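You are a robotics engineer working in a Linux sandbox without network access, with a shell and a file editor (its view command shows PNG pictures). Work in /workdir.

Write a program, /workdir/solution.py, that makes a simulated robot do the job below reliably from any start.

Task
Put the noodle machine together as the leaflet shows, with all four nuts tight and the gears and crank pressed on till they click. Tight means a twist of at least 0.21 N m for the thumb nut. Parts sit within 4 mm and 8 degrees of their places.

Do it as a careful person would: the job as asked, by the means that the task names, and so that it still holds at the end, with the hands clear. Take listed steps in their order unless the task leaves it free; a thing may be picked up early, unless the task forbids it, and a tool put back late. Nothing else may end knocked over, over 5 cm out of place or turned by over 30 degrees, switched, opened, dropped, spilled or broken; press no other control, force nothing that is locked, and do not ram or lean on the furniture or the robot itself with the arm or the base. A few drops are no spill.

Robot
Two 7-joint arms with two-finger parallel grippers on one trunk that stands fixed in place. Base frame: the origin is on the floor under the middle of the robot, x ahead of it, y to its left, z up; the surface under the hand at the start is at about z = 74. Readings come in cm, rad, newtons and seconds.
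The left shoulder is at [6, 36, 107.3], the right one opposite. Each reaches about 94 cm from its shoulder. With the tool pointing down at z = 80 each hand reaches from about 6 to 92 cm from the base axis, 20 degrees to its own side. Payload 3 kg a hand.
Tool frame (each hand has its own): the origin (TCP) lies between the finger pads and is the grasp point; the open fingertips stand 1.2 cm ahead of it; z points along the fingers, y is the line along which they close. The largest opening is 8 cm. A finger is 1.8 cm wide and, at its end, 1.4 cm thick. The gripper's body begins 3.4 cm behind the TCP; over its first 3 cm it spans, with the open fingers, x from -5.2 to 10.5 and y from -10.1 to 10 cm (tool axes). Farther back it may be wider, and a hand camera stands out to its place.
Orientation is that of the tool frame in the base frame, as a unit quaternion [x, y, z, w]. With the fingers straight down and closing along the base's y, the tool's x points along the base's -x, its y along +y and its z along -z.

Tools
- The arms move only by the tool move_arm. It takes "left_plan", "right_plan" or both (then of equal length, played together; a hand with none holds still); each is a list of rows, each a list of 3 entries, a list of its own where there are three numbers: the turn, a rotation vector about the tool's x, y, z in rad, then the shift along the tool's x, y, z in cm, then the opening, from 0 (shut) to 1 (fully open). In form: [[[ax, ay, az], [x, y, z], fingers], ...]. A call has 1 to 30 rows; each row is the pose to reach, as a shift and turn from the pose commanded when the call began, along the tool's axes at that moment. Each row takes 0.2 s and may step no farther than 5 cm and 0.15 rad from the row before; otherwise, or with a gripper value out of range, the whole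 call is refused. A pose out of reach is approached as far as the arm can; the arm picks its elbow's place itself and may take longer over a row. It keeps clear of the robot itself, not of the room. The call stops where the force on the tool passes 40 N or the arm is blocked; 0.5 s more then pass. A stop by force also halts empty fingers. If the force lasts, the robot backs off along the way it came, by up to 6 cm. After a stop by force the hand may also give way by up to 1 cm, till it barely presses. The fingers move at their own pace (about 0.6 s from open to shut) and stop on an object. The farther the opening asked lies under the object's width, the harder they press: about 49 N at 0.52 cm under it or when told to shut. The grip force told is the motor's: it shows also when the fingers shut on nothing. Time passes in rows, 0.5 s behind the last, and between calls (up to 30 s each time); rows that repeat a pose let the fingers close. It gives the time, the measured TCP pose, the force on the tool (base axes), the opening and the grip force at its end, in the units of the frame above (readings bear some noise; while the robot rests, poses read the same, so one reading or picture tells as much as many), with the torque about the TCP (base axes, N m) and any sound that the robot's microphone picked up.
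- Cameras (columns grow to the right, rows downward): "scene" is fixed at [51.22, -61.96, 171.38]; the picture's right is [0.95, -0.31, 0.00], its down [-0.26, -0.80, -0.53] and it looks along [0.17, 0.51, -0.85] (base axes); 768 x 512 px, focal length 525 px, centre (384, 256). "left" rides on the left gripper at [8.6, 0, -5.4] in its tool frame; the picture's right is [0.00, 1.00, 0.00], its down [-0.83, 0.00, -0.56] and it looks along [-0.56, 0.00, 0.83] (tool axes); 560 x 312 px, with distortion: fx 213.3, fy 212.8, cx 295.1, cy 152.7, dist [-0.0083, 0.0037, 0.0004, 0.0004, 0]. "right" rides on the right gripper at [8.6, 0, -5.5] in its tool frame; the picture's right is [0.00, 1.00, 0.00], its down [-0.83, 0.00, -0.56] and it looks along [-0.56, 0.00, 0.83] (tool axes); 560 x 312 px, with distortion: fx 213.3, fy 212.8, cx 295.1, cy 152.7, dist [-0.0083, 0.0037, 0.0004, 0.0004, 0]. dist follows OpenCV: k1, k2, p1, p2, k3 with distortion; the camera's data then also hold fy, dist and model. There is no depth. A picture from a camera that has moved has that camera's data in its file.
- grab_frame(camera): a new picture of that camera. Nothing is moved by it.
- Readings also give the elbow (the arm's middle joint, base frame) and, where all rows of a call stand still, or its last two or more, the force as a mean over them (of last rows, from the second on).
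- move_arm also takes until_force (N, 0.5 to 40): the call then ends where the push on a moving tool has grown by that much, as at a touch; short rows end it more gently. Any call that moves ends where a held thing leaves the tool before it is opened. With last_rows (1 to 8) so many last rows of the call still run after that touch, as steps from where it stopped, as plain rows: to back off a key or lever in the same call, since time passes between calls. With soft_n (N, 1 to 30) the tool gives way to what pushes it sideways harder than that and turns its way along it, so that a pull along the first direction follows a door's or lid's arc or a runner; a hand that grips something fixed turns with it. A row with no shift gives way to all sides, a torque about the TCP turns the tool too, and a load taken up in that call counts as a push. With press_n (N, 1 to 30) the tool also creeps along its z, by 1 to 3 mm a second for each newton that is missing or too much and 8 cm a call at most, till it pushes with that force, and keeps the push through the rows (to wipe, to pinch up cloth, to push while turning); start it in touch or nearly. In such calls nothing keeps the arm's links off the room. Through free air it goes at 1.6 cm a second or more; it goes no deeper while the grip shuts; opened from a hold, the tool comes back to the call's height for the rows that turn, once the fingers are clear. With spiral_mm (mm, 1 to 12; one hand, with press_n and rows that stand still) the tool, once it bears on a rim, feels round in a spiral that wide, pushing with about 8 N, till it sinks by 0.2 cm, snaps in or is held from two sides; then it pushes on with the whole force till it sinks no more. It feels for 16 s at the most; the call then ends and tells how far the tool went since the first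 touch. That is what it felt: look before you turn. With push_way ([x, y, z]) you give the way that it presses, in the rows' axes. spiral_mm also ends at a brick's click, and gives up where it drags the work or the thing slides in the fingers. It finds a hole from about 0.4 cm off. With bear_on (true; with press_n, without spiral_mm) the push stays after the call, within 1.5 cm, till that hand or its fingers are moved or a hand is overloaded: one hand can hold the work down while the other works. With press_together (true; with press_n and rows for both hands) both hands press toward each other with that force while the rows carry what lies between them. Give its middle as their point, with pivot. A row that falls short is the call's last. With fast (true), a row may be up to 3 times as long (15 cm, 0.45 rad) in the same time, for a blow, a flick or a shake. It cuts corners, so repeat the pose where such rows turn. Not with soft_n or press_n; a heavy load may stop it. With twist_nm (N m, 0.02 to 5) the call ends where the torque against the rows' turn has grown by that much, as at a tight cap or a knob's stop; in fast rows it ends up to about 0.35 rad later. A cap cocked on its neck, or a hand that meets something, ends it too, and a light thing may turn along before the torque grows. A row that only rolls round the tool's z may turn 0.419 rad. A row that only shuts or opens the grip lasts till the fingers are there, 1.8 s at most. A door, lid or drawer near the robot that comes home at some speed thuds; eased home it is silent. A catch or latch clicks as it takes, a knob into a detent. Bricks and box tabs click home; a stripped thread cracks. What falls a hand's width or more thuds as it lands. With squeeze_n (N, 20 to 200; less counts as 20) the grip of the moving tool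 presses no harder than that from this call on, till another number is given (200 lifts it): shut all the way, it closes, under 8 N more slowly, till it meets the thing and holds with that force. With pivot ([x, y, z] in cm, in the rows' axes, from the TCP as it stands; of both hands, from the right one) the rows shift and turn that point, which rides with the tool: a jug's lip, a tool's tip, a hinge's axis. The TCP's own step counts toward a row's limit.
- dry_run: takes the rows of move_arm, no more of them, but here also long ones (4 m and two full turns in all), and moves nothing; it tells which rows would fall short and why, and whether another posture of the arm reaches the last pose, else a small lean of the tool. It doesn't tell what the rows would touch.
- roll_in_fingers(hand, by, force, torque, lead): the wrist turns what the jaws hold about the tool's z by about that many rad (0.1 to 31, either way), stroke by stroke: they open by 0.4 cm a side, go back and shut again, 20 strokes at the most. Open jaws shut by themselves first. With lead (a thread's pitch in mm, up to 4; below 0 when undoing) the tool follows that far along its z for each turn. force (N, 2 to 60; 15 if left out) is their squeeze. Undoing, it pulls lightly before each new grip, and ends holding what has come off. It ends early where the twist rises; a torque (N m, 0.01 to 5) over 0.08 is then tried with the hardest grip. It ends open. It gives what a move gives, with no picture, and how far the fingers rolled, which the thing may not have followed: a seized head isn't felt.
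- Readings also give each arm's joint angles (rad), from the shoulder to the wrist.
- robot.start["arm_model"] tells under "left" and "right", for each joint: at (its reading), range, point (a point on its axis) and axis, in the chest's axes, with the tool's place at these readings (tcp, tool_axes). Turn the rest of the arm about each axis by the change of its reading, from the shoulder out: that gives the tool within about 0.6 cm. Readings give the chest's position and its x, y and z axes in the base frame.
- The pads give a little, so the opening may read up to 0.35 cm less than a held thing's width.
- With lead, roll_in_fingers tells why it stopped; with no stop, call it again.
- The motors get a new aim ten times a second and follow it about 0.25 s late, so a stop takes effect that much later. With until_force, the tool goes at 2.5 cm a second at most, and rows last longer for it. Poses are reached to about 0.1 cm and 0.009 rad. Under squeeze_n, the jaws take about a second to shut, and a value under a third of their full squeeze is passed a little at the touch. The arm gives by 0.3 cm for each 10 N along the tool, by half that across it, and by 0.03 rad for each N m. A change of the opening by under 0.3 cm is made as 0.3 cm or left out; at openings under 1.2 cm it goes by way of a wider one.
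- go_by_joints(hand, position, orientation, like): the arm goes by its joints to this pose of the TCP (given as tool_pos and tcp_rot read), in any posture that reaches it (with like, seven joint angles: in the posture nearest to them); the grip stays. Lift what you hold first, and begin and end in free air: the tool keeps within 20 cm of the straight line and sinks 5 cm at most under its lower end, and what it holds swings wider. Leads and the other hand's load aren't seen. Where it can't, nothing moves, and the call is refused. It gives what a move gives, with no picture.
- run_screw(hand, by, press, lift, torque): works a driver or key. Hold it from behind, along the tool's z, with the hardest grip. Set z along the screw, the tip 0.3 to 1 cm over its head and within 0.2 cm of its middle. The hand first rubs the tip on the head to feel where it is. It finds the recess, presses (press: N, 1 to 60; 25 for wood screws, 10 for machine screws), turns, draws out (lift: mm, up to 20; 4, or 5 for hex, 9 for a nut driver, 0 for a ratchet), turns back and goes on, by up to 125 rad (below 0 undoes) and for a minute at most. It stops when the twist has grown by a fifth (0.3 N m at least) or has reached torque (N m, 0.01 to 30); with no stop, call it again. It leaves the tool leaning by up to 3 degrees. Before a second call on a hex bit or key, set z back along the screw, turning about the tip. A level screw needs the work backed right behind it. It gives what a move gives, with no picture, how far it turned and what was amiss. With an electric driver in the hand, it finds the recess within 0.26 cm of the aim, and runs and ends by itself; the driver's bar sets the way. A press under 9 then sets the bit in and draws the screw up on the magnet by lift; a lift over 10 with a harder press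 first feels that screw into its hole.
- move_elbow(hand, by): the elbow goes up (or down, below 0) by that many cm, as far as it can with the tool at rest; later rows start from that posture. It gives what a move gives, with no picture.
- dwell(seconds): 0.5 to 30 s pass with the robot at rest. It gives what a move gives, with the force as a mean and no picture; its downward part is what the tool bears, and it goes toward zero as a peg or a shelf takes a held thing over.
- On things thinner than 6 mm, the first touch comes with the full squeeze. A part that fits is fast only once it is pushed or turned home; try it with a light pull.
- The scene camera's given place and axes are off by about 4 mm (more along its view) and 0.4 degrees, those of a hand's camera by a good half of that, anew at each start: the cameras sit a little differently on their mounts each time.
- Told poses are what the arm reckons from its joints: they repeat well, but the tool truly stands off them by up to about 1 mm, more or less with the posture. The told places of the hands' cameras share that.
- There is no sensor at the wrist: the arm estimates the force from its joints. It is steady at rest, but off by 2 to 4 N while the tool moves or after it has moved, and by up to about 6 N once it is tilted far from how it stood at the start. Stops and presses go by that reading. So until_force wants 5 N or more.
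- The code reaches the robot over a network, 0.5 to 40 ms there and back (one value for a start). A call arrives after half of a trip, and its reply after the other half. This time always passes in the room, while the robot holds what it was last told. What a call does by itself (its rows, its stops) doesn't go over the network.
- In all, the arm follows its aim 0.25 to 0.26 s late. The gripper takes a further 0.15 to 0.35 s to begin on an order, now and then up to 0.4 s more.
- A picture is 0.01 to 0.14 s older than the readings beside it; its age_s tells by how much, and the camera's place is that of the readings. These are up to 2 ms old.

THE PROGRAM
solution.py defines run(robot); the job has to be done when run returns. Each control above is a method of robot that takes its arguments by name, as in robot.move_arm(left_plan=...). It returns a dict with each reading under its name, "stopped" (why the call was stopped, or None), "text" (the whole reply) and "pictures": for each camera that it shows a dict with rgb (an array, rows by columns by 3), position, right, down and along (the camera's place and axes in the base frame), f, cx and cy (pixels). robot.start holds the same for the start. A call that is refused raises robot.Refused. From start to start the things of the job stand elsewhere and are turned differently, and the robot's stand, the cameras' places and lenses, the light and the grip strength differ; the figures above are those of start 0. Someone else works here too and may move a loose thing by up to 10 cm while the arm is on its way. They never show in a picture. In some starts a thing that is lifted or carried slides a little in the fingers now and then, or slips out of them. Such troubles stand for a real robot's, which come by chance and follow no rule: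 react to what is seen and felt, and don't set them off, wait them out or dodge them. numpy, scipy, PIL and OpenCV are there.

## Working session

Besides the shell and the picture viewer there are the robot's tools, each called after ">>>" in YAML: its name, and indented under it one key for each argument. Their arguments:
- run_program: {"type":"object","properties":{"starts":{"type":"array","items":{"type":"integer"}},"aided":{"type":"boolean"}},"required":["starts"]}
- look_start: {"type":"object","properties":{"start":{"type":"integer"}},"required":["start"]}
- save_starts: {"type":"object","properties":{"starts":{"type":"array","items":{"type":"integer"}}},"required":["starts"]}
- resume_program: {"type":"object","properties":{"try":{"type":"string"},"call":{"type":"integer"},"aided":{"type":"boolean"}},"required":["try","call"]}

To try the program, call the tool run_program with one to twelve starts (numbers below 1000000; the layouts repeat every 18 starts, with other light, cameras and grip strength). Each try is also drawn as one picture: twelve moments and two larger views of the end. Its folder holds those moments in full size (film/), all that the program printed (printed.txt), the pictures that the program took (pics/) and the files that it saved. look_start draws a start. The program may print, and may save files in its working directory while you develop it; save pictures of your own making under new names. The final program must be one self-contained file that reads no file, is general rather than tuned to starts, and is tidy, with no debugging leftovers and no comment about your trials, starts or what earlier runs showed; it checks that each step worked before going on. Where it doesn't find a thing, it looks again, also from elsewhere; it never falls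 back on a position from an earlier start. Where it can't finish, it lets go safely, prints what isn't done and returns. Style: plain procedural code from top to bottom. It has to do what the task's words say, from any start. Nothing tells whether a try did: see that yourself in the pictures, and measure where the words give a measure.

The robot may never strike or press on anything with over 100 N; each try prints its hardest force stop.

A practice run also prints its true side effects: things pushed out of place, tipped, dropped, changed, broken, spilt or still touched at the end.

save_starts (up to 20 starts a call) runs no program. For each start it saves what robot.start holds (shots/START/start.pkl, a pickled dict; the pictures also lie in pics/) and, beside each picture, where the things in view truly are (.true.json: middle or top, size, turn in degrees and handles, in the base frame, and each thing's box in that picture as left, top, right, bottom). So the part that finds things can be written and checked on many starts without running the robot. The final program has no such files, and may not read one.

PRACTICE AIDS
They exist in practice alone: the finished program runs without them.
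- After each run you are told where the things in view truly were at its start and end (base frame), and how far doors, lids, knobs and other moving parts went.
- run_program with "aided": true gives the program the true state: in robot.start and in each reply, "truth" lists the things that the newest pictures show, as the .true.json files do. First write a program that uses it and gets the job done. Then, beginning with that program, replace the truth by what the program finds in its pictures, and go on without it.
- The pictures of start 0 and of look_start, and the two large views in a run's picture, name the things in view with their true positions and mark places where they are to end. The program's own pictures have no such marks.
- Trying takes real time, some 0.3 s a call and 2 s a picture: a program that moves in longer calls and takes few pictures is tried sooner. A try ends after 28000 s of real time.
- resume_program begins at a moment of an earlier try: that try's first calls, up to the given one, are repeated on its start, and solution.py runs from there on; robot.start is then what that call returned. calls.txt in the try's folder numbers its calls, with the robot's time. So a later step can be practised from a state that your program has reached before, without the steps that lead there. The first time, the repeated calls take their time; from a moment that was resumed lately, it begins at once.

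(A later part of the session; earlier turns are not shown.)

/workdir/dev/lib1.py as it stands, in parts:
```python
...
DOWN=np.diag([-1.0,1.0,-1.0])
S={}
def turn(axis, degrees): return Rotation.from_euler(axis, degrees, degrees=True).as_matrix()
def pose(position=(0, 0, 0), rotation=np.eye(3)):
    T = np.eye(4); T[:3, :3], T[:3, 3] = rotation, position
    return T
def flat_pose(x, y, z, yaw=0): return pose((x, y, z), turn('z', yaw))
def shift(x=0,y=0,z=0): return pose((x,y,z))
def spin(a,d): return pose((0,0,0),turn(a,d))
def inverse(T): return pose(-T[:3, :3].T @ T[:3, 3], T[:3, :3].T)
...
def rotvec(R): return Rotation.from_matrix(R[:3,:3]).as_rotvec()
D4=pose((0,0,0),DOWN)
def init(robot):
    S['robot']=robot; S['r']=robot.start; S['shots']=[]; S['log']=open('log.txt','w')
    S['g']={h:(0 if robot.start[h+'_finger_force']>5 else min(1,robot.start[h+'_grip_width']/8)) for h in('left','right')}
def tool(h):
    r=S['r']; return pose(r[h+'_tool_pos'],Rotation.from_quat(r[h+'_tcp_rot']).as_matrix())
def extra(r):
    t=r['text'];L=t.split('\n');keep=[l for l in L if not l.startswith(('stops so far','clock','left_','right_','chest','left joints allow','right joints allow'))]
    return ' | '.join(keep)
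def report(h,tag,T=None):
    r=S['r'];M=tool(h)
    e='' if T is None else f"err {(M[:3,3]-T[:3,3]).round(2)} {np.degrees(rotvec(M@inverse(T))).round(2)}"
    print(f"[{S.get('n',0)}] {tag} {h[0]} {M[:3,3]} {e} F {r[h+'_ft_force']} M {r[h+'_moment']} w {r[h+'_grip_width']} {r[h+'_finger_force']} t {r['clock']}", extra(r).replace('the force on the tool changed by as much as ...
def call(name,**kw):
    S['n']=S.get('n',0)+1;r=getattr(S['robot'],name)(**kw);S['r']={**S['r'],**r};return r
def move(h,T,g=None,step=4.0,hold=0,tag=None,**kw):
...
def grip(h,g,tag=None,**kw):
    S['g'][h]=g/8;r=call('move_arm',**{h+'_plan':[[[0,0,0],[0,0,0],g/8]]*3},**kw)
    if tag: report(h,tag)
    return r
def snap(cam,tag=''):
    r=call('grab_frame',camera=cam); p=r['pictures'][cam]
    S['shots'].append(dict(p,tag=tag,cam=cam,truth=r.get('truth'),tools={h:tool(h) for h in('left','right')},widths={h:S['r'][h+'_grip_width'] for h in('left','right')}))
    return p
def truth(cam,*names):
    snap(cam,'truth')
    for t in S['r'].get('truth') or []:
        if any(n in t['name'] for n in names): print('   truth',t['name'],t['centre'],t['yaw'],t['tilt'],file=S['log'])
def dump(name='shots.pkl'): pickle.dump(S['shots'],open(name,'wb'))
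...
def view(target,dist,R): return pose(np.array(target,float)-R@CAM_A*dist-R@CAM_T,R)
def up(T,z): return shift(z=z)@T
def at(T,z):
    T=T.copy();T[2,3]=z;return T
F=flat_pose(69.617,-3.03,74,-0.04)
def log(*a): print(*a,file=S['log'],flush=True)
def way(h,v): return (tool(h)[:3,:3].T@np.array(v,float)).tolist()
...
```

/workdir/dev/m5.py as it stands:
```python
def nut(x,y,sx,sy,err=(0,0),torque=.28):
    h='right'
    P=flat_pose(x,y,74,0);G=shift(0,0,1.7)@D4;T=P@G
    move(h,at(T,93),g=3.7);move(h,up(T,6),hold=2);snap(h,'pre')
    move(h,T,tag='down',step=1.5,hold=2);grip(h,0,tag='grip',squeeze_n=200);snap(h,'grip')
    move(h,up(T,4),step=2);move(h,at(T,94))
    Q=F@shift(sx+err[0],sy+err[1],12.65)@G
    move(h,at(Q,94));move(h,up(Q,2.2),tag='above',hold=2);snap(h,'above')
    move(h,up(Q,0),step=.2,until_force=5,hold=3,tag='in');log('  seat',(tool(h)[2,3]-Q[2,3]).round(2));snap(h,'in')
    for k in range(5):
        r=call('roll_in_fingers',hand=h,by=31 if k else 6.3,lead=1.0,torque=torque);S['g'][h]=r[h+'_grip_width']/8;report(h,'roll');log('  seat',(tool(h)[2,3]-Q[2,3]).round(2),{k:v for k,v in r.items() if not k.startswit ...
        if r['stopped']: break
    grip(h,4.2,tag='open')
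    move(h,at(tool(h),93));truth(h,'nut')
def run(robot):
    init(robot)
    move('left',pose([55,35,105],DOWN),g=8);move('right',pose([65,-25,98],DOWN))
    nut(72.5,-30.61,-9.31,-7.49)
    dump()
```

>>> resume_program:
  try: "015_start0"
  call: 183
  aided: true

```text
start 0: the program ran to its end; ended at 489 s after 28 calls; force stops 0; side effects: none; picture: runs/016_start0/film.png
truly, at the start (base frame, cm): grooved roller middle [58.1, 27.9, 76.6], turned 4.0 degrees; grooved roller middle [64.9, 28.4, 76.6], turned 4.0 degrees; smooth roller middle [71.7, 28.8, 77.0], turned 4.0 degrees; long drive roller middle [78.5, 28.2, 77.0], turned 4.0 degrees; short keeper middle [60.7, -18.1, 75.9], turned -78.0 degrees; short keeper middle [59.4, -30.1, 75.9], turned -90.0 degrees; long keeper middle [57.0, -26.0, 75.9], turned -85.0 degrees; long keeper middle [57.2, -34.3, 75.9], turned -94.0 degrees; top strap middle [87.5, 22.1, 75.6], turned -92.0 degrees; top strap middle [92.1, 21.9, 75.6], turned -92.0 degrees; feed chute middle [89.8, -28.1, 75.2], turned -67.0 degrees; thumb nut middle [67.6, -17.4, 74.8], turned -80.0 degrees; thumb nut middle [72.5, -30.6, 74.8], turned -93.0 degrees; thumb nut middle [68.3, -25.8, 74.8], turned -107.0 degrees; thumb nut middle [72.0, -43.1, 74.8], turned -83.0 degrees; small gear middle [74.2, -24.8, 75.1], turned -98.0 degrees
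truly, at the end (base frame, cm): grooved roller middle [63.0, -3.9, 81.5], turned 0.0 degrees; grooved roller middle [66.6, -3.9, 81.5], turned 0.0 degrees; smooth roller middle [71.2, -4.1, 81.5], turned 0.0 degrees; long drive roller middle [75.8, -5.0, 81.5], turned 0.0 degrees; short keeper middle [64.8, -10.5, 84.0], turned -90.0 degrees; short keeper middle [64.8, 4.4, 84.0], turned -90.0 degrees; long keeper middle [73.5, 4.5, 84.0], turned -90.0 degrees; long keeper middle [73.5, -10.6, 84.0], turned -90.0 degrees; top strap middle [69.5, -10.6, 86.8], turned 0.0 degrees; top strap middle [88.1, 21.2, 75.6], turned -106.0 degrees; feed chute middle [89.8, -28.1, 75.2], turned -67.0 degrees; thumb nut middle [67.6, -17.4, 74.8], turned -80.0 degrees; thumb nut middle [60.3, -10.5, 87.5], turned 37.0 degrees; thumb nut middle [68.3, -25.8, 74.8], turned -107.0 degrees; thumb nut middle [72.0, -43.1, 74.8], turned -83.0 degrees; small gear middle [74.2, -24.8, 75.1], turned -98.0 degrees
```

```bash
cd /workdir/dev; cat ../runs/016*/log.txt | cut -c1-600; python3 vw.py 016 "range(len(sh))" 1 3
```

```text
[6] down r [ 72.58 -30.64  75.71] err [ 0.08 -0.03  0.01] [-0.11 -0.11 -0.11] F [0.9, 0.4, -1.2] M [-0.15, 0.08, -0.03] w 3.74 0.0 t 233.3 
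[7] grip r [ 72.58 -30.64  75.72]  F [0.7, 0.5, -0.6] M [-0.16, 0.06, -0.03] w 2.7 49.4 t 234.8 
[12] above r [ 60.36 -10.47  90.6 ] err [0.06 0.04 0.05] [ 0.11 -0.11 -0.07] F [-1.2, -0.4, -1.7] M [0.06, -0.19, -0.16] w 2.68 49.0 t 239.9 
[14] in r [ 60.36 -10.52  89.07] err [ 0.06 -0.01  0.72] [ 0.11 -0.11 -0.07] F [-0.3, 0.9, 0.2] M [-0.14, -0.01, -0.11] w 2.66 48.6 t 242.5 stopped in row 10 (right hand): TOUCH
  seat 0.72
[16] roll r [ 60.26 -10.52  88.93]  F [0.0, 1.8, -1.3] M [-0.28, -0.02, 0.03] w 4.21 0.0 t 271.9 fingers rolled: 6.301 | strokes: 4
  seat 0.58 {'stopped': None, 'clock': 271.9, 'fingers rolled': 6.301, 'strokes': 4}
[18] roll r [ 60.31 -10.48  88.66]  F [0.2, 0.1, -2.0] M [-0.16, 0.15, -0.08] w 4.28 0.2 t 338.7 fingers rolled: 17.628 | strokes: 7
  seat 0.31 {'stopped': None, 'clock': 338.7, 'fingers rolled': 17.628, 'strokes': 7}
[20] roll r [ 60.32 -10.48  88.52]  F [-1.7, -0.3, 0.9] M [0.0, -0.17, -0.08] w 4.18 0.0 t 403.1 fingers rolled: 15.708 | strokes: 6
  seat 0.17 {'stopped': None, 'clock': 403.1, 'fingers rolled': 15.708, 'strokes': 6}
[22] roll r [ 60.34 -10.58  88.54]  F [0.1, -0.6, -2.3] M [0.06, 0.04, 0.07] w 4.18 0.1 t 463.9 fingers rolled: 12.566 | strokes: 5
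  seat 0.19 {'stopped': None, 'clock': 463.9, 'fingers rolled': 12.566, 'strokes': 5}
[24] roll r [ 60.25 -10.55  88.51]  F [1.0, 0.3, -0.6] M [-0.15, 0.13, 0.04] w 4.18 0.1 t 486.8 fingers rolled: 0.017 | strokes: 2 | stopped: the twist at the wrist rose to the torque asked for
  seat 0.16 {'stopped': 'the twist at the wrist rose to the torque asked for', 'clock': 486.8, 'fingers rolled': 0.017, 'strokes': 2}
[26] open r [ 60.25 -10.55  88.51]  F [1.0, 0.3, -0.7] M [-0.15, 0.12, 0.04] w 4.18 0.1 t 487.9 
   truth thumb nut [67.6, -17.4, 74.8] -80.0 0
   truth thumb nut [60.3, -10.5, 87.5] 37.0 0
   truth thumb nut [68.3, -25.8, 74.8] -107.0 0
   truth thumb nut [72.0, -43.1, 74.8] -83.0 0
```

View /workdir/pics/a.png

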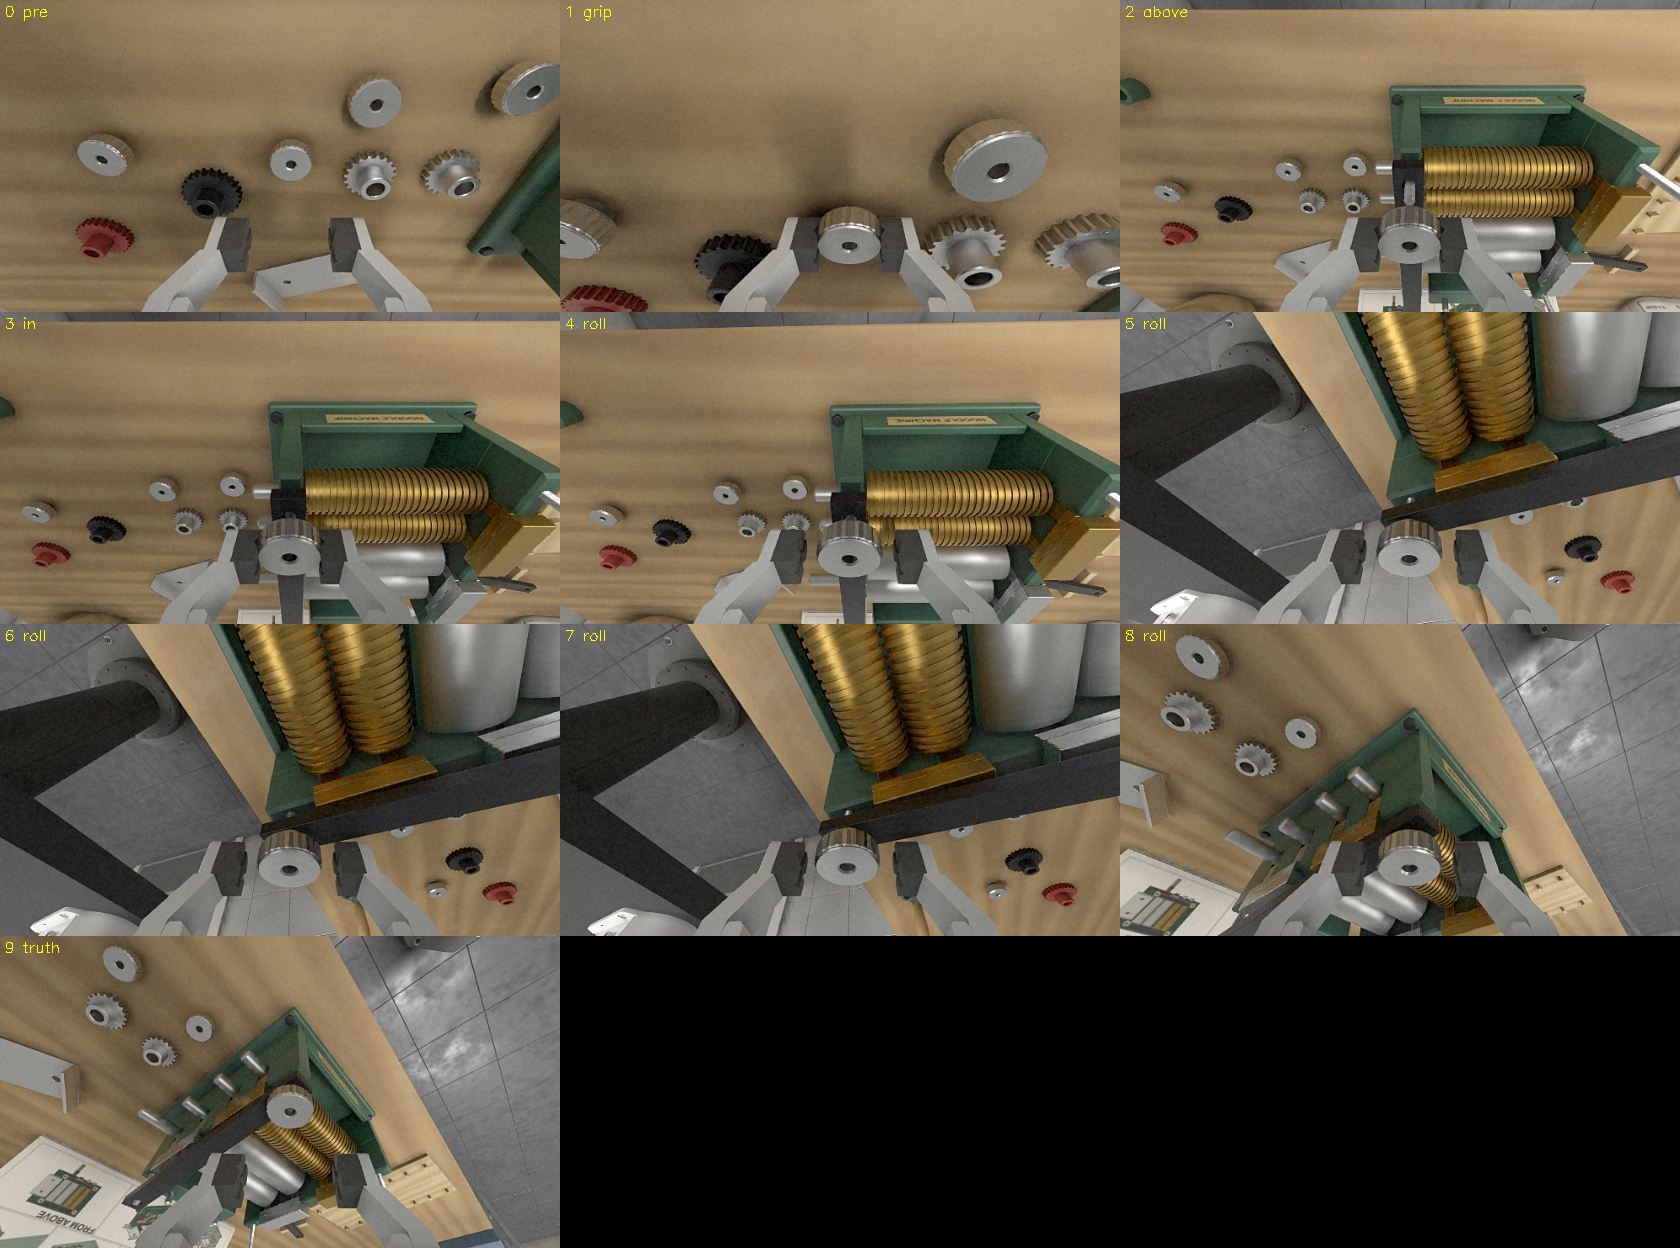

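```bash
cd /workdir/dev
cat > m6.py <<'E'
SIDE=spin('x',90)
def gear(x,y,yaw,slot,seat,end,zg=2.0,name='gear',roll=0):
    h='right'
    P=flat_pose(x,y,74,yaw);G=shift(0,0,zg)@D4;T=P@G
    move(h,at(T,93),g=3.2);move(h,up(T,6),hold=2);snap(h,'pre')
    move(h,T,tag='down',step=1.5,hold=2);grip(h,0,tag='grip',squeeze_n=200);snap(h,'grip')
    move(h,up(T,4),step=2);move(h,at(T,93))
    Q=F@shift(slot,-seat,7.5)@SIDE@spin('z',-90+roll)@G
    move(h,up(Q@shift(z=-8),10),tag='turned');log(S['r']['right_joint angles'],S['r']['right_elbow']);move(h,Q@shift(z=-8));move(h,Q@shift(z=seat-end-1),tag='before',hold=2);snap(h,'before');snap('left','before');log(S['r']['right_joint angles'],S['r']['right_elbow'])
    gap=lambda: log('  gap',(inverse(Q)@tool(h))[:3,3].round(2))
    move(h,Q,step=.3,until_force=6,hold=3,tag='in');gap();snap(h,'in')
    for f in (10,20,30):
        r=move(h,tool(h),hold=12,press_n=f,tag=f'press{f}');gap()
        if 'click' in r['text']: break
    snap(h,'pressed');snap('left','pressed')
    grip(h,2.5,tag='open')
    move(h,Q@shift(z=-7),step=2);snap(h,'after');move(h,up(tool(h),12));truth(h,name)
def run(robot):
    init(robot)
    move('right',pose([65,-25,98],DOWN))
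    move('left',view([70,-12,82],26,turn('z',-90)@turn('y',30)@DOWN),g=8,tag='watch')
    gear(82.08,-48.63,0,6.19,8.25,12.75)
    gear(76.29,-37.02,0,1.59,8.25,10.5)
    gear(74.26,-24.75,0,-2.96,8.25,10.5)
    dump()
E
cat lib1.py m6.py > ../solution.py
```

```text
(no output)
```

>>> resume_program:
  try: "015_start0"
  call: 183
  aided: true

```text
start 0: the program ran to its end; ended at 343 s after 81 calls; force stops 2, the hardest at 40 N; side effects: none; picture: runs/017_start0/film.png
truly, at the start (base frame, cm): grooved roller middle [58.1, 27.9, 76.6], turned 4.0 degrees; grooved roller middle [64.9, 28.4, 76.6], turned 4.0 degrees; smooth roller middle [71.7, 28.8, 77.0], turned 4.0 degrees; long drive roller middle [78.5, 28.2, 77.0], turned 4.0 degrees; short keeper middle [60.7, -18.1, 75.9], turned -78.0 degrees; short keeper middle [59.4, -30.1, 75.9], turned -90.0 degrees; long keeper middle [57.0, -26.0, 75.9], turned -85.0 degrees; long keeper middle [57.2, -34.3, 75.9], turned -94.0 degrees; top strap middle [87.5, 22.1, 75.6], turned -92.0 degrees; top strap middle [92.1, 21.9, 75.6], turned -92.0 degrees; feed chute middle [89.8, -28.1, 75.2], turned -67.0 degrees; thumb nut middle [67.6, -17.4, 74.8], turned -80.0 degrees; thumb nut middle [72.5, -30.6, 74.8], turned -93.0 degrees; thumb nut middle [68.3, -25.8, 74.8], turned -107.0 degrees; thumb nut middle [72.0, -43.1, 74.8], turned -83.0 degrees; small gear middle [74.2, -24.8, 75.1], turned -98.0 degrees
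truly, at the end (base frame, cm): grooved roller middle [63.0, -3.9, 81.5], turned 0.0 degrees; grooved roller middle [66.6, -3.8, 81.5], turned 0.0 degrees; smooth roller middle [71.2, -3.8, 81.5], turned 0.0 degrees; long drive roller middle [75.8, -4.9, 81.5], turned 0.0 degrees; short keeper middle [64.8, -10.5, 84.0], turned -90.0 degrees; short keeper middle [64.8, 4.4, 84.0], turned -90.0 degrees; long keeper middle [73.5, 4.5, 84.0], turned -90.0 degrees; long keeper middle [73.5, -10.6, 84.0], turned -90.0 degrees; top strap middle [69.5, -10.6, 86.3], turned 0.0 degrees; top strap middle [88.1, 21.2, 75.6], turned -106.0 degrees; feed chute middle [89.8, -28.1, 75.2], turned -67.0 degrees; thumb nut middle [72.0, -43.1, 74.8], turned -83.0 degrees; large black gear middle [71.2, -12.4, 81.5], turned -180.0 degrees; crank middle [58.8, -41.1, 77.1], turned -83.0 degrees; roller cradle middle [68.3, 29.5, 74.8], turned -86.0 degrees; strap rest middle [89.9, 22.0, 74.6], turned -92.0 degrees
```

```bash
cd /workdir/dev; cat ../runs/017*/log.txt | cut -c1-400; python3 vw.py 017 "[1,2,3,4,5,6,7,11,14,16,24,25]" 1 3
```

```text
[2] watch l [68.06 -3.74 93.94] err [-1.94 11.07 -4.97] [-13.73 -13.94  50.73] F [0.4, 0.4, 0.3] M [0.1, 0.1, 0.07] w 7.96 0.0 t 227.8 left hand out of reach, approached as far as the arm can: row 6 (row 6: the arm would meet the other arm; short by 1.7 cm and 0.122 rad)
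[6] down r [ 82.02 -48.55  76.05] err [-0.06  0.08  0.05] [-0.11  0.    0.  ] F [0.7, -0.9, -0.3] M [0.04, 0.08, -0.07] w 3.24 0.0 t 233.4 stopped in row 7 (right hand): the force on the tool passed its limit at 40 N (the readings are from after the stop); the commanded pose is now the measured one
[7] grip r [ 82.01 -48.56  76.05]  F [0.7, -0.9, -0.7] M [0.03, 0.13, -0.04] w 2.03 49.0 t 235.0 
[11] turned r [ 80.61 -42.79  92.68] err [  4.82 -21.51   1.18] [-54.43 -54.4   54.19] F [0.9, -1.1, -2.2] M [0.05, 0.15, 0.0] w 2.03 49.1 t 238.6 right hand out of reach, approached as far as the arm can: row 4 (row 4: the arm is stretched; short by 1.4 cm and 0.105 rad)
[-0.202, 1.241, 0.148, 0.433, 0.12, 1.733, 0.134] [38.12, -41.29, 109.8]
[12]  r [ 80.48 -42.53  92.63] err [  4.69 -21.25  11.13] [-53.81 -53.9   53.7 ] F [0.3, -2.3, -2.2] M [0.21, 0.06, -0.11] w 2.03 49.3 t 239.3 right hand out of reach, approached as far as the arm can: row 1 (row 1: the arm is stretched; short by 1.8 cm and 0.122 rad)
[13] before r [ 80.24 -42.07  92.41] err [  4.44 -23.29  10.91] [-52.8  -52.76  52.55] F [-0.1, -0.8, -1.0] M [0.04, -0.11, -0.03] w 2.03 49.2 t 240.0 right hand out of reach, approached as far as the arm can: row 1 (row 1: the arm is stretched; short by 1.6 cm and 0.105 rad)
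[-0.206, 1.237, 0.161, 0.45, 0.14, 1.744, 0.166] [38.08, -41.41, 109.99]
[20] in r [ 76.37 -17.52  83.1 ] err [ 0.57 -4.24  1.6 ] [-7.01 -7.23  6.93] F [0.0, -2.3, -0.4] M [-0.08, -0.05, -0.19] w 2.03 48.7 t 261.6 stopped in row 25 (right hand): TOUCH
  gap [ 1.6   0.57 -4.24]
[22] press10 r [ 76.37 -17.52  83.09] err [ 0.    0.   -0.01] [-0.16  0.04 -0.19] F [-1.3, -9.3, 1.1] M [-0.15, -0.03, -0.13] w 2.03 48.7 t 264.8 
  gap [ 1.59  0.57 -4.24]
[23] press20 r [ 76.42 -17.52  83.09] err [0.05 0.   0.  ] [-0.2  -0.15 -0.35] F [0.8, -19.4, 4.0] M [-0.26, -0.01, 0.04] w 2.03 48.8 t 267.9 
  gap [ 1.59  0.62 -4.24]
[24] press30 r [ 76.44 -17.5   83.08] err [ 0.02  0.02 -0.01] [-0.35 -0.01  0.09] F [-2.3, -30.1, 7.3] M [-0.34, 0.05, 0.14] w 2.03 48.8 t 271.0 
  gap [ 1.58  0.64 -4.22]
[27] open r [ 76.42 -17.46  83.04]  F [1.2, -0.3, 1.2] M [-0.18, -0.11, 0.01] w 2.54 0.1 t 273.4 
[28]  r [ 75.52 -18.53  81.45] err [-0.27  1.75 -0.05] [0.63 0.29 0.44] F [-2.4, -1.4, 8.3] M [-0.6, 0.14, -0.25] w 2.54 0.1 t 274.3 
   truth large black gear [76.3, -37.1, 75.1] -102.0 0
   truth large red gear [76.8, -15.5, 75.1] 108.0 0
[35] down r [ 76.25 -37.05  76.04] err [-0.04 -0.03  0.04] [ 0.11  0.   -0.23] F [-1.5, 0.0, 1.3] M [-0.19, 0.02, -0.03] w 3.24 0.1 t 282.7 
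[36] grip r [ 76.25 -37.05  76.04]  F [0.1, 0.0, -1.2] M [-0.16, -0.01, 0.0] w 2.02 49.1 t 284.2 
[40] turned r [ 71.26 -21.19  91.57] err [0.07 0.09 0.07] [ 0.11 -0.34 -0.19] F [1.5, -1.6, -1.1] M [-0.05, -0.01, 0.09] w 2.0 49.0 t 290.1 
[-0.806, 1.138, 0.937, 1.663, 0.819, 1.117, 0.871] [32.1, -53.59, 116.11]
[42] before r [ 71.14 -16.59  81.53] err [-0.06 -0.06  0.03] [-0.06  0.17 -0.13] F [1.4, -0.5, -1.0] M [-0.04, 0.0, 0.08] w 2.0 49.1 t 292.5 
[-0.67, 1.34, 0.874, 1.534, 0.778, 1.058, 0.791] [35.0, -50.89, 109.39]
[45] in r [ 71.22 -13.44  81.46] err [ 0.02 -0.16 -0.04] [-0.   -0.23  0.27] F [0.7, -1.7, 0.6] M [-0.14, -0.15, -0.04] w 2.0 48.7 t 295.9 stopped in row 14 (right hand): TOUCH
  gap [-0.04  0.02 -0.16]
[47] press10 r [ 71.27 -13.41  81.49] err [0.05 0.03 0.03] [-0.06  0.06 -0.17] F [-2.5, -11.4, 2.0] M [-0.1, -0.15, 0.02] w 2.0 49.1 t 299.0 
  gap [-0.01  0.07 -0.13]
[48] press20 r [ 71.27 -13.39  81.49] err [0.   0.02 0.  ] [ 0.06 -0.06 -0.06] F [-5.7, -20.5, 3.8] M [0.01, -0.14, 0.1] w 2.0 48.7 t 302.1 
  gap [-0.01  0.07 -0.11]
[49] press30 r [ 71.25 -13.3   81.52] err [-0.02  0.09  0.03] [-0.   -0.11  0.11] F [-13.1, -30.2, 5.2] M [0.13, -0.15, 0.17] w 2.0 49.0 t 305.2 heard: snap
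  gap [ 0.02  0.05 -0.02]
[52] open r [ 71.23 -13.31  81.51]  F [-0.5, -1.4, -0.5] M [0.03, -0.1, -0.1] w 2.5 0.1 t 307.9 
[53]  r [ 71.21 -18.65  81.49] err [ 0.02  1.63 -0.01] [-0.   -0.23  0.27] F [-0.3, 0.5, 0.3] M [-0.06, -0.04, -0.2] w 2.5 0.1 t 309.2 
   truth large black gear [71.2, -12.4, 81.5] -180.0 90
   truth large red gear [76.8, -15.5, 75.1] 108.0 0
[60] down r [ 74.27 -24.79  78.5 ] err [ 0.01 -0.04  2.5 ] [ 0.23 -0.23 -0.23] F [0.3, 0.6, 0.4] M [-0.06, 0.1, -0.08] w 3.2 0.1 t 316.9 stopped in row 4 (right hand): the force on the tool passed its limit at 40 N (the readings are from after the stop); the commanded pose is now the measured one
[61] grip r [ 74.27 -24.78  78.51]  F [0.6, 1.3, -0.6] M [-0.13, 0.17, -0.14] w 0.0 37.4 t 318.4 
[65] turned r [ 66.66 -21.34  91.45] err [ 0.02 -0.06 -0.05] [ 0.23 -0.    0.04] F [0.2, -0.7, -0.4] M [0.05, 0.0, -0.01] w 0.0 38.1 t 324.0 
[-0.89, 1.054, 0.946, 1.848, 0.876, 1.096, 0.789] [30.0, -54.99, 118.69]
[67] before r [ 66.7  -16.63  81.55] err [ 0.05 -0.1   0.05] [0.   0.   0.27] F [-0.3, -0.9, 1.7] M [-0.29, -0.08, -0.11] w 0.0 37.8 t 326.4 
[-0.74, 1.262, 0.867, 1.724, 0.834, 1.021, 0.695] [33.71, -52.81, 111.82]
[70] in r [ 66.69 -14.7   81.5 ] err [ 0.04 -1.42  0.  ] [0.   0.   0.27] F [1.3, -1.6, 1.7] M [-0.09, -0.1, 0.06] w 0.0 37.8 t 328.8 stopped in row 9 (right hand): TOUCH
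  gap [ 0.    0.04 -1.42]
[72] press10 r [ 66.74 -14.7   81.47] err [ 0.05  0.   -0.03] [-0.   -0.   -0.46] F [0.6, -9.8, 1.8] M [0.02, -0.12, 0.08] w 0.0 37.4 t 332.0 
  gap [-0.03  0.09 -1.42]
[73] press20 r [ 66.82 -14.7   81.47] err [0.08 0.   0.  ] [-0.17 -0.06 -0.17] F [-2.7, -20.2, 2.3] M [-0.04, -0.14, 0.1] w 0.0 38.0 t 335.1 
  gap [-0.03  0.17 -1.42]
[74] press30 r [ 66.82 -14.7   81.47] err [0. 0. 0.] [-0.06 -0.06  0.06] F [-8.9, -30.0, 4.9] M [-0.01, -0.14, 0.18] w 0.0 37.6 t 338.2 
  gap [-0.03  0.17 -1.42]
[77] open r [ 66.86 -14.72  81.5 ]  F [-0.5, 0.7, 0.1] M [-0.11, -0.04, -0.09] w 2.5 0.1 t 340.6 
[78]  r [ 66.45 -18.65  81.54] err [-0.19  1.63  0.04] [-0.17 -0.06  0.21] F [-0.6, -0.9, 0.3] M [0.02, 0.04, -0.13] w 2.5 0.0 t 341.8 
   truth large black gear [71.2, -12.4, 81.5] -180.0 90
   truth large red gear [76.8, -15.5, 75.1] 108.0 0
```

View /workdir/pics/a.png

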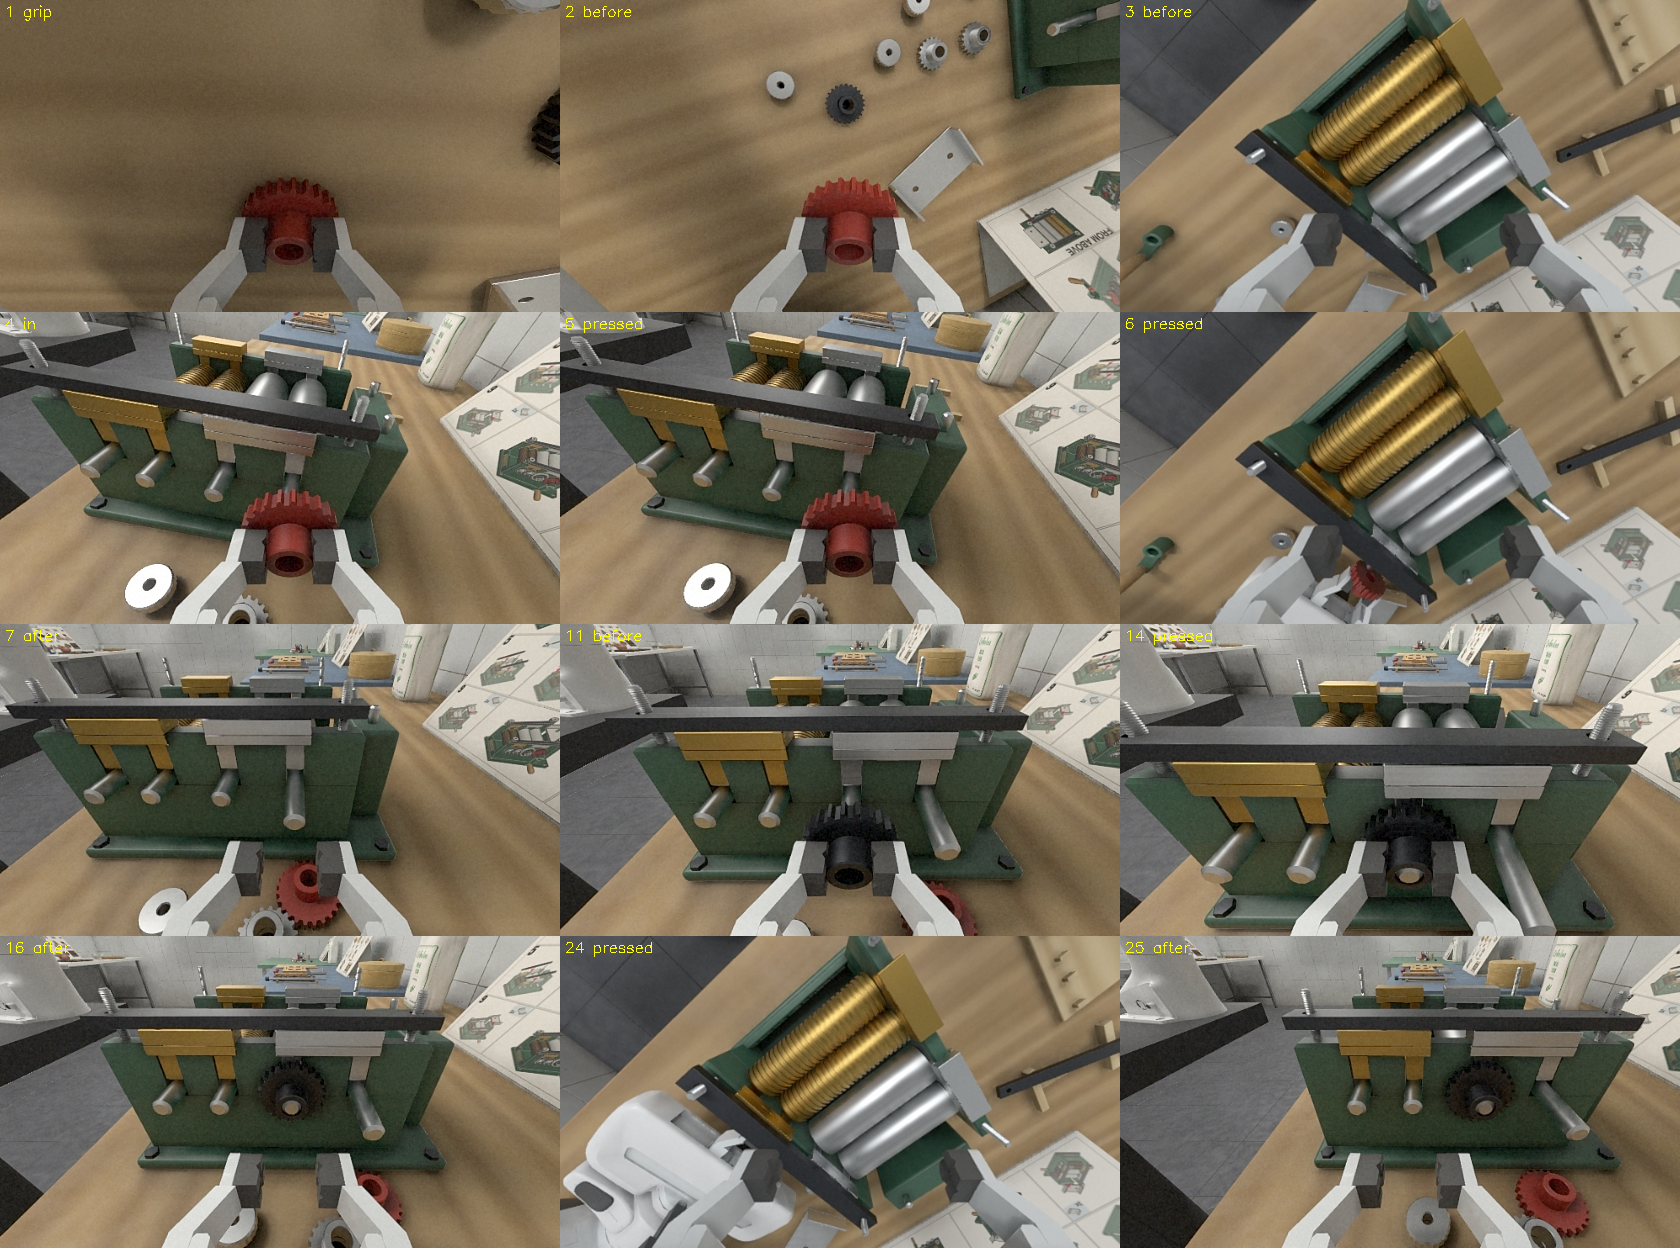

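```bash
cd /workdir/dev; cat >> lib1.py <<'E'
SHOULDER={'left':np.array([6,36,107.3]),'right':np.array([6,-36,107.3])}
def slack(h,T):
    d=T[:3,3]-20.7*T[:3,2]-SHOULDER[h];a=d@T[:3,2]
    return 71.9-np.hypot(a,np.linalg.norm(d-a*T[:3,2])-8.8)
def attitude(h,T):
    axis=np.cross([0,0,-1],T[:3,2]);swing=axis/max(np.linalg.norm(axis),1e-9)*np.arccos(np.clip(-T[2,2],-1,1))
    R=Rotation.from_rotvec(-swing).as_matrix()@T[:3,:3]@DOWN
    d=T[:3,3]-SHOULDER[h];mid=np.arctan2(d[1],d[0])+(.785 if h=='right' else -.785)
    return np.r_[swing[:2],mid+(np.arctan2(R[1,0],R[0,0])-mid+np.pi)%(2*np.pi)-np.pi]
def travel(h,T,g=None,hold=0,tag=None):
    if g is not None: S['g'][h]=g/8
    A=tool(h);a,b=attitude(h,A),attitude(h,T);n=max(1,int(np.ceil(max(np.linalg.norm(T[:3,3]-A[:3,3])/4,np.linalg.norm(a-b)/.125))));path=[]
    for k in range(1,n+1):
        s=k/n;c=a+(b-a)*s;P=pose(A[:3,3]+s*(T[:3,3]-A[:3,3]),(Rotation.from_rotvec([c[0],c[1],0])*Rotation.from_rotvec([0,0,c[2]])).as_matrix()@DOWN)
        while k<n and slack(h,P)<.8: d=P[:2,3]-SHOULDER[h][:2];P[:2,3]-=.2*d/np.linalg.norm(d)
        path.append(P)
    path+=[T]*hold
    for i in range(0,len(path),22):
        I=inverse(tool(h));r=call('move_arm',**{h+'_plan':[[rotvec(I@P).tolist(),(I@P)[:3,3].tolist(),S['g'][h]] for P in path[i:i+22]]})
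        if r['stopped'] or extra(r): report(h,'travel',T);return r
    if tag: report(h,tag,T)
    return r
E
cat > m6.py <<'E'
SIDE=spin('x',90)
def gear(x,y,yaw,slot,seat,end,zg=2.15,name='gear',roll=0,lean=0,turn_=0):
    h='right'
    P=flat_pose(x,y,74,yaw);G=shift(0,0,zg+lean*.016)@spin('y',-lean)@D4;T=P@G
    travel(h,at(T,90),g=3.2);move(h,up(T,6),hold=2);snap(h,'pre')
    move(h,up(T,1));move(h,T,tag='down',step=.4,hold=2,until_force=8);grip(h,0,tag='grip',squeeze_n=200);snap(h,'grip')
    move(h,up(T,4),step=2);move(h,at(T,88))
    Q=F@shift(slot,-seat,7.5)@SIDE@spin('z',-90+roll)@G;back=lambda d:shift(y=-d)@Q
    travel(h,up(back(8),10),tag='turned');move(h,back(8));move(h,back(end+1-seat),tag='before',hold=2);snap(h,'before');log(S['r']['right_joint angles'],S['r']['right_elbow'])
    gap=lambda: log('  gap',(tool(h)-Q)[:3,3].round(2))
    move(h,Q,step=.3,until_force=6,hold=3,tag='in');gap()
    for f in (15,20,25,30):
        r=move(h,tool(h),hold=8,press_n=f,tag=f'press{f}',push_way=way(h,(0,1,0)));gap()
        if 'snap' in r['text']: break
    snap(h,'pressed')
    grip(h,2.45,tag='open')
    move(h,back(7),step=2,hold=2);snap(h,'after');move(h,up(tool(h),12));truth(h,name)
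def run(robot):
    init(robot);h='right'
    travel('left',pose([50,42,108],DOWN));travel('right',pose([65,-25,98],DOWN))
    gear(82.08,-48.63,0,6.19,8.25,12.75)
    gear(74.26,-24.75,-90,-2.96,8.25,10.5,lean=-10)
    gear(58.47,-38.62,-82.9,6.19,10.7,12.75,zg=1.95,name='crank')
    # chute
    P=flat_pose(89.85,-28.07,74,23.2);G=shift(-2.2,-5.85,2.0)@spin('y',-16)@D4;T=P@G
    travel(h,at(T,88),g=2.5);move(h,up(T,6),hold=2);snap(h,'pre');move(h,T,tag='down',step=1,hold=2);grip(h,0,tag='grip');snap(h,'grip')
    move(h,up(T,4),step=2);travel(h,at(T,95));Q=F@shift(12.6,0,9.74)@G
    travel(h,at(Q,95));move(h,up(Q,2.5),tag='above',hold=2);snap(h,'above');move(h,up(Q,-.2),step=.3,until_force=5,hold=3,tag='in');log('  seat',(tool(h)[2,3]-Q[2,3]).round(2));snap(h,'in')
    grip(h,1.3,tag='open');move(h,at(tool(h),95));truth(h,'chute')
    dump()
E
cat lib1.py m6.py > ../solution.py
```

```text
(no output)
```

>>> resume_program:
  try: "015_start0"
  call: 183
  aided: true

```text
start 0: the program ran to its end; ended at 349 s after 88 calls; force stops 1, the hardest at 40 N; side effects: none; picture: runs/018_start0/film.png
truly, at the start (base frame, cm): grooved roller middle [58.1, 27.9, 76.6], turned 4.0 degrees; grooved roller middle [64.9, 28.4, 76.6], turned 4.0 degrees; smooth roller middle [71.7, 28.8, 77.0], turned 4.0 degrees; long drive roller middle [78.5, 28.2, 77.0], turned 4.0 degrees; short keeper middle [60.7, -18.1, 75.9], turned -78.0 degrees; short keeper middle [59.4, -30.1, 75.9], turned -90.0 degrees; long keeper middle [57.0, -26.0, 75.9], turned -85.0 degrees; long keeper middle [57.2, -34.3, 75.9], turned -94.0 degrees; top strap middle [87.5, 22.1, 75.6], turned -92.0 degrees; top strap middle [92.1, 21.9, 75.6], turned -92.0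 degrees; feed chute middle [89.8, -28.1, 75.2], turned -67.0 degrees; thumb nut middle [67.6, -17.4, 74.8], turned -80.0 degrees; thumb nut middle [72.5, -30.6, 74.8], turned -93.0 degrees; thumb nut middle [68.3, -25.8, 74.8], turned -107.0 degrees; thumb nut middle [72.0, -43.1, 74.8], turned -83.0 degrees; small gear middle [74.2, -24.8, 75.1], turned -98.0 degrees
truly, at the end (base frame, cm): grooved roller middle [63.0, -3.9, 81.5], turned 0.0 degrees; grooved roller middle [66.6, -3.8, 81.5], turned 0.0 degrees; smooth roller middle [71.2, -4.1, 81.5], turned 0.0 degrees; long drive roller middle [75.8, -4.9, 81.5], turned 0.0 degrees; short keeper middle [64.8, -10.5, 84.0], turned -90.0 degrees; short keeper middle [64.8, 4.4, 84.0], turned -90.0 degrees; long keeper middle [73.5, 4.5, 84.0], turned -90.0 degrees; long keeper middle [73.5, -10.6, 84.0], turned -90.0 degrees; top strap middle [69.5, -10.6, 86.3], turned 0.0 degrees; top strap middle [88.1, 21.2, 75.6], turned -106.0 degrees; feed chute middle [82.2, -3.0, 85.2], turned -90.0 degrees; thumb nut middle [67.6, -17.8, 74.8], turned -76.0 degrees; thumb nut middle [72.5, -30.6, 74.8], turned -93.0 degrees; thumb nut middle [68.3, -25.8, 74.8], turned -107.0 degrees; thumb nut middle [72.0, -43.1, 74.8], turned -83.0 degrees; small gear middle [66.6, -15.3, 75.5], turned -156.0 degrees
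```

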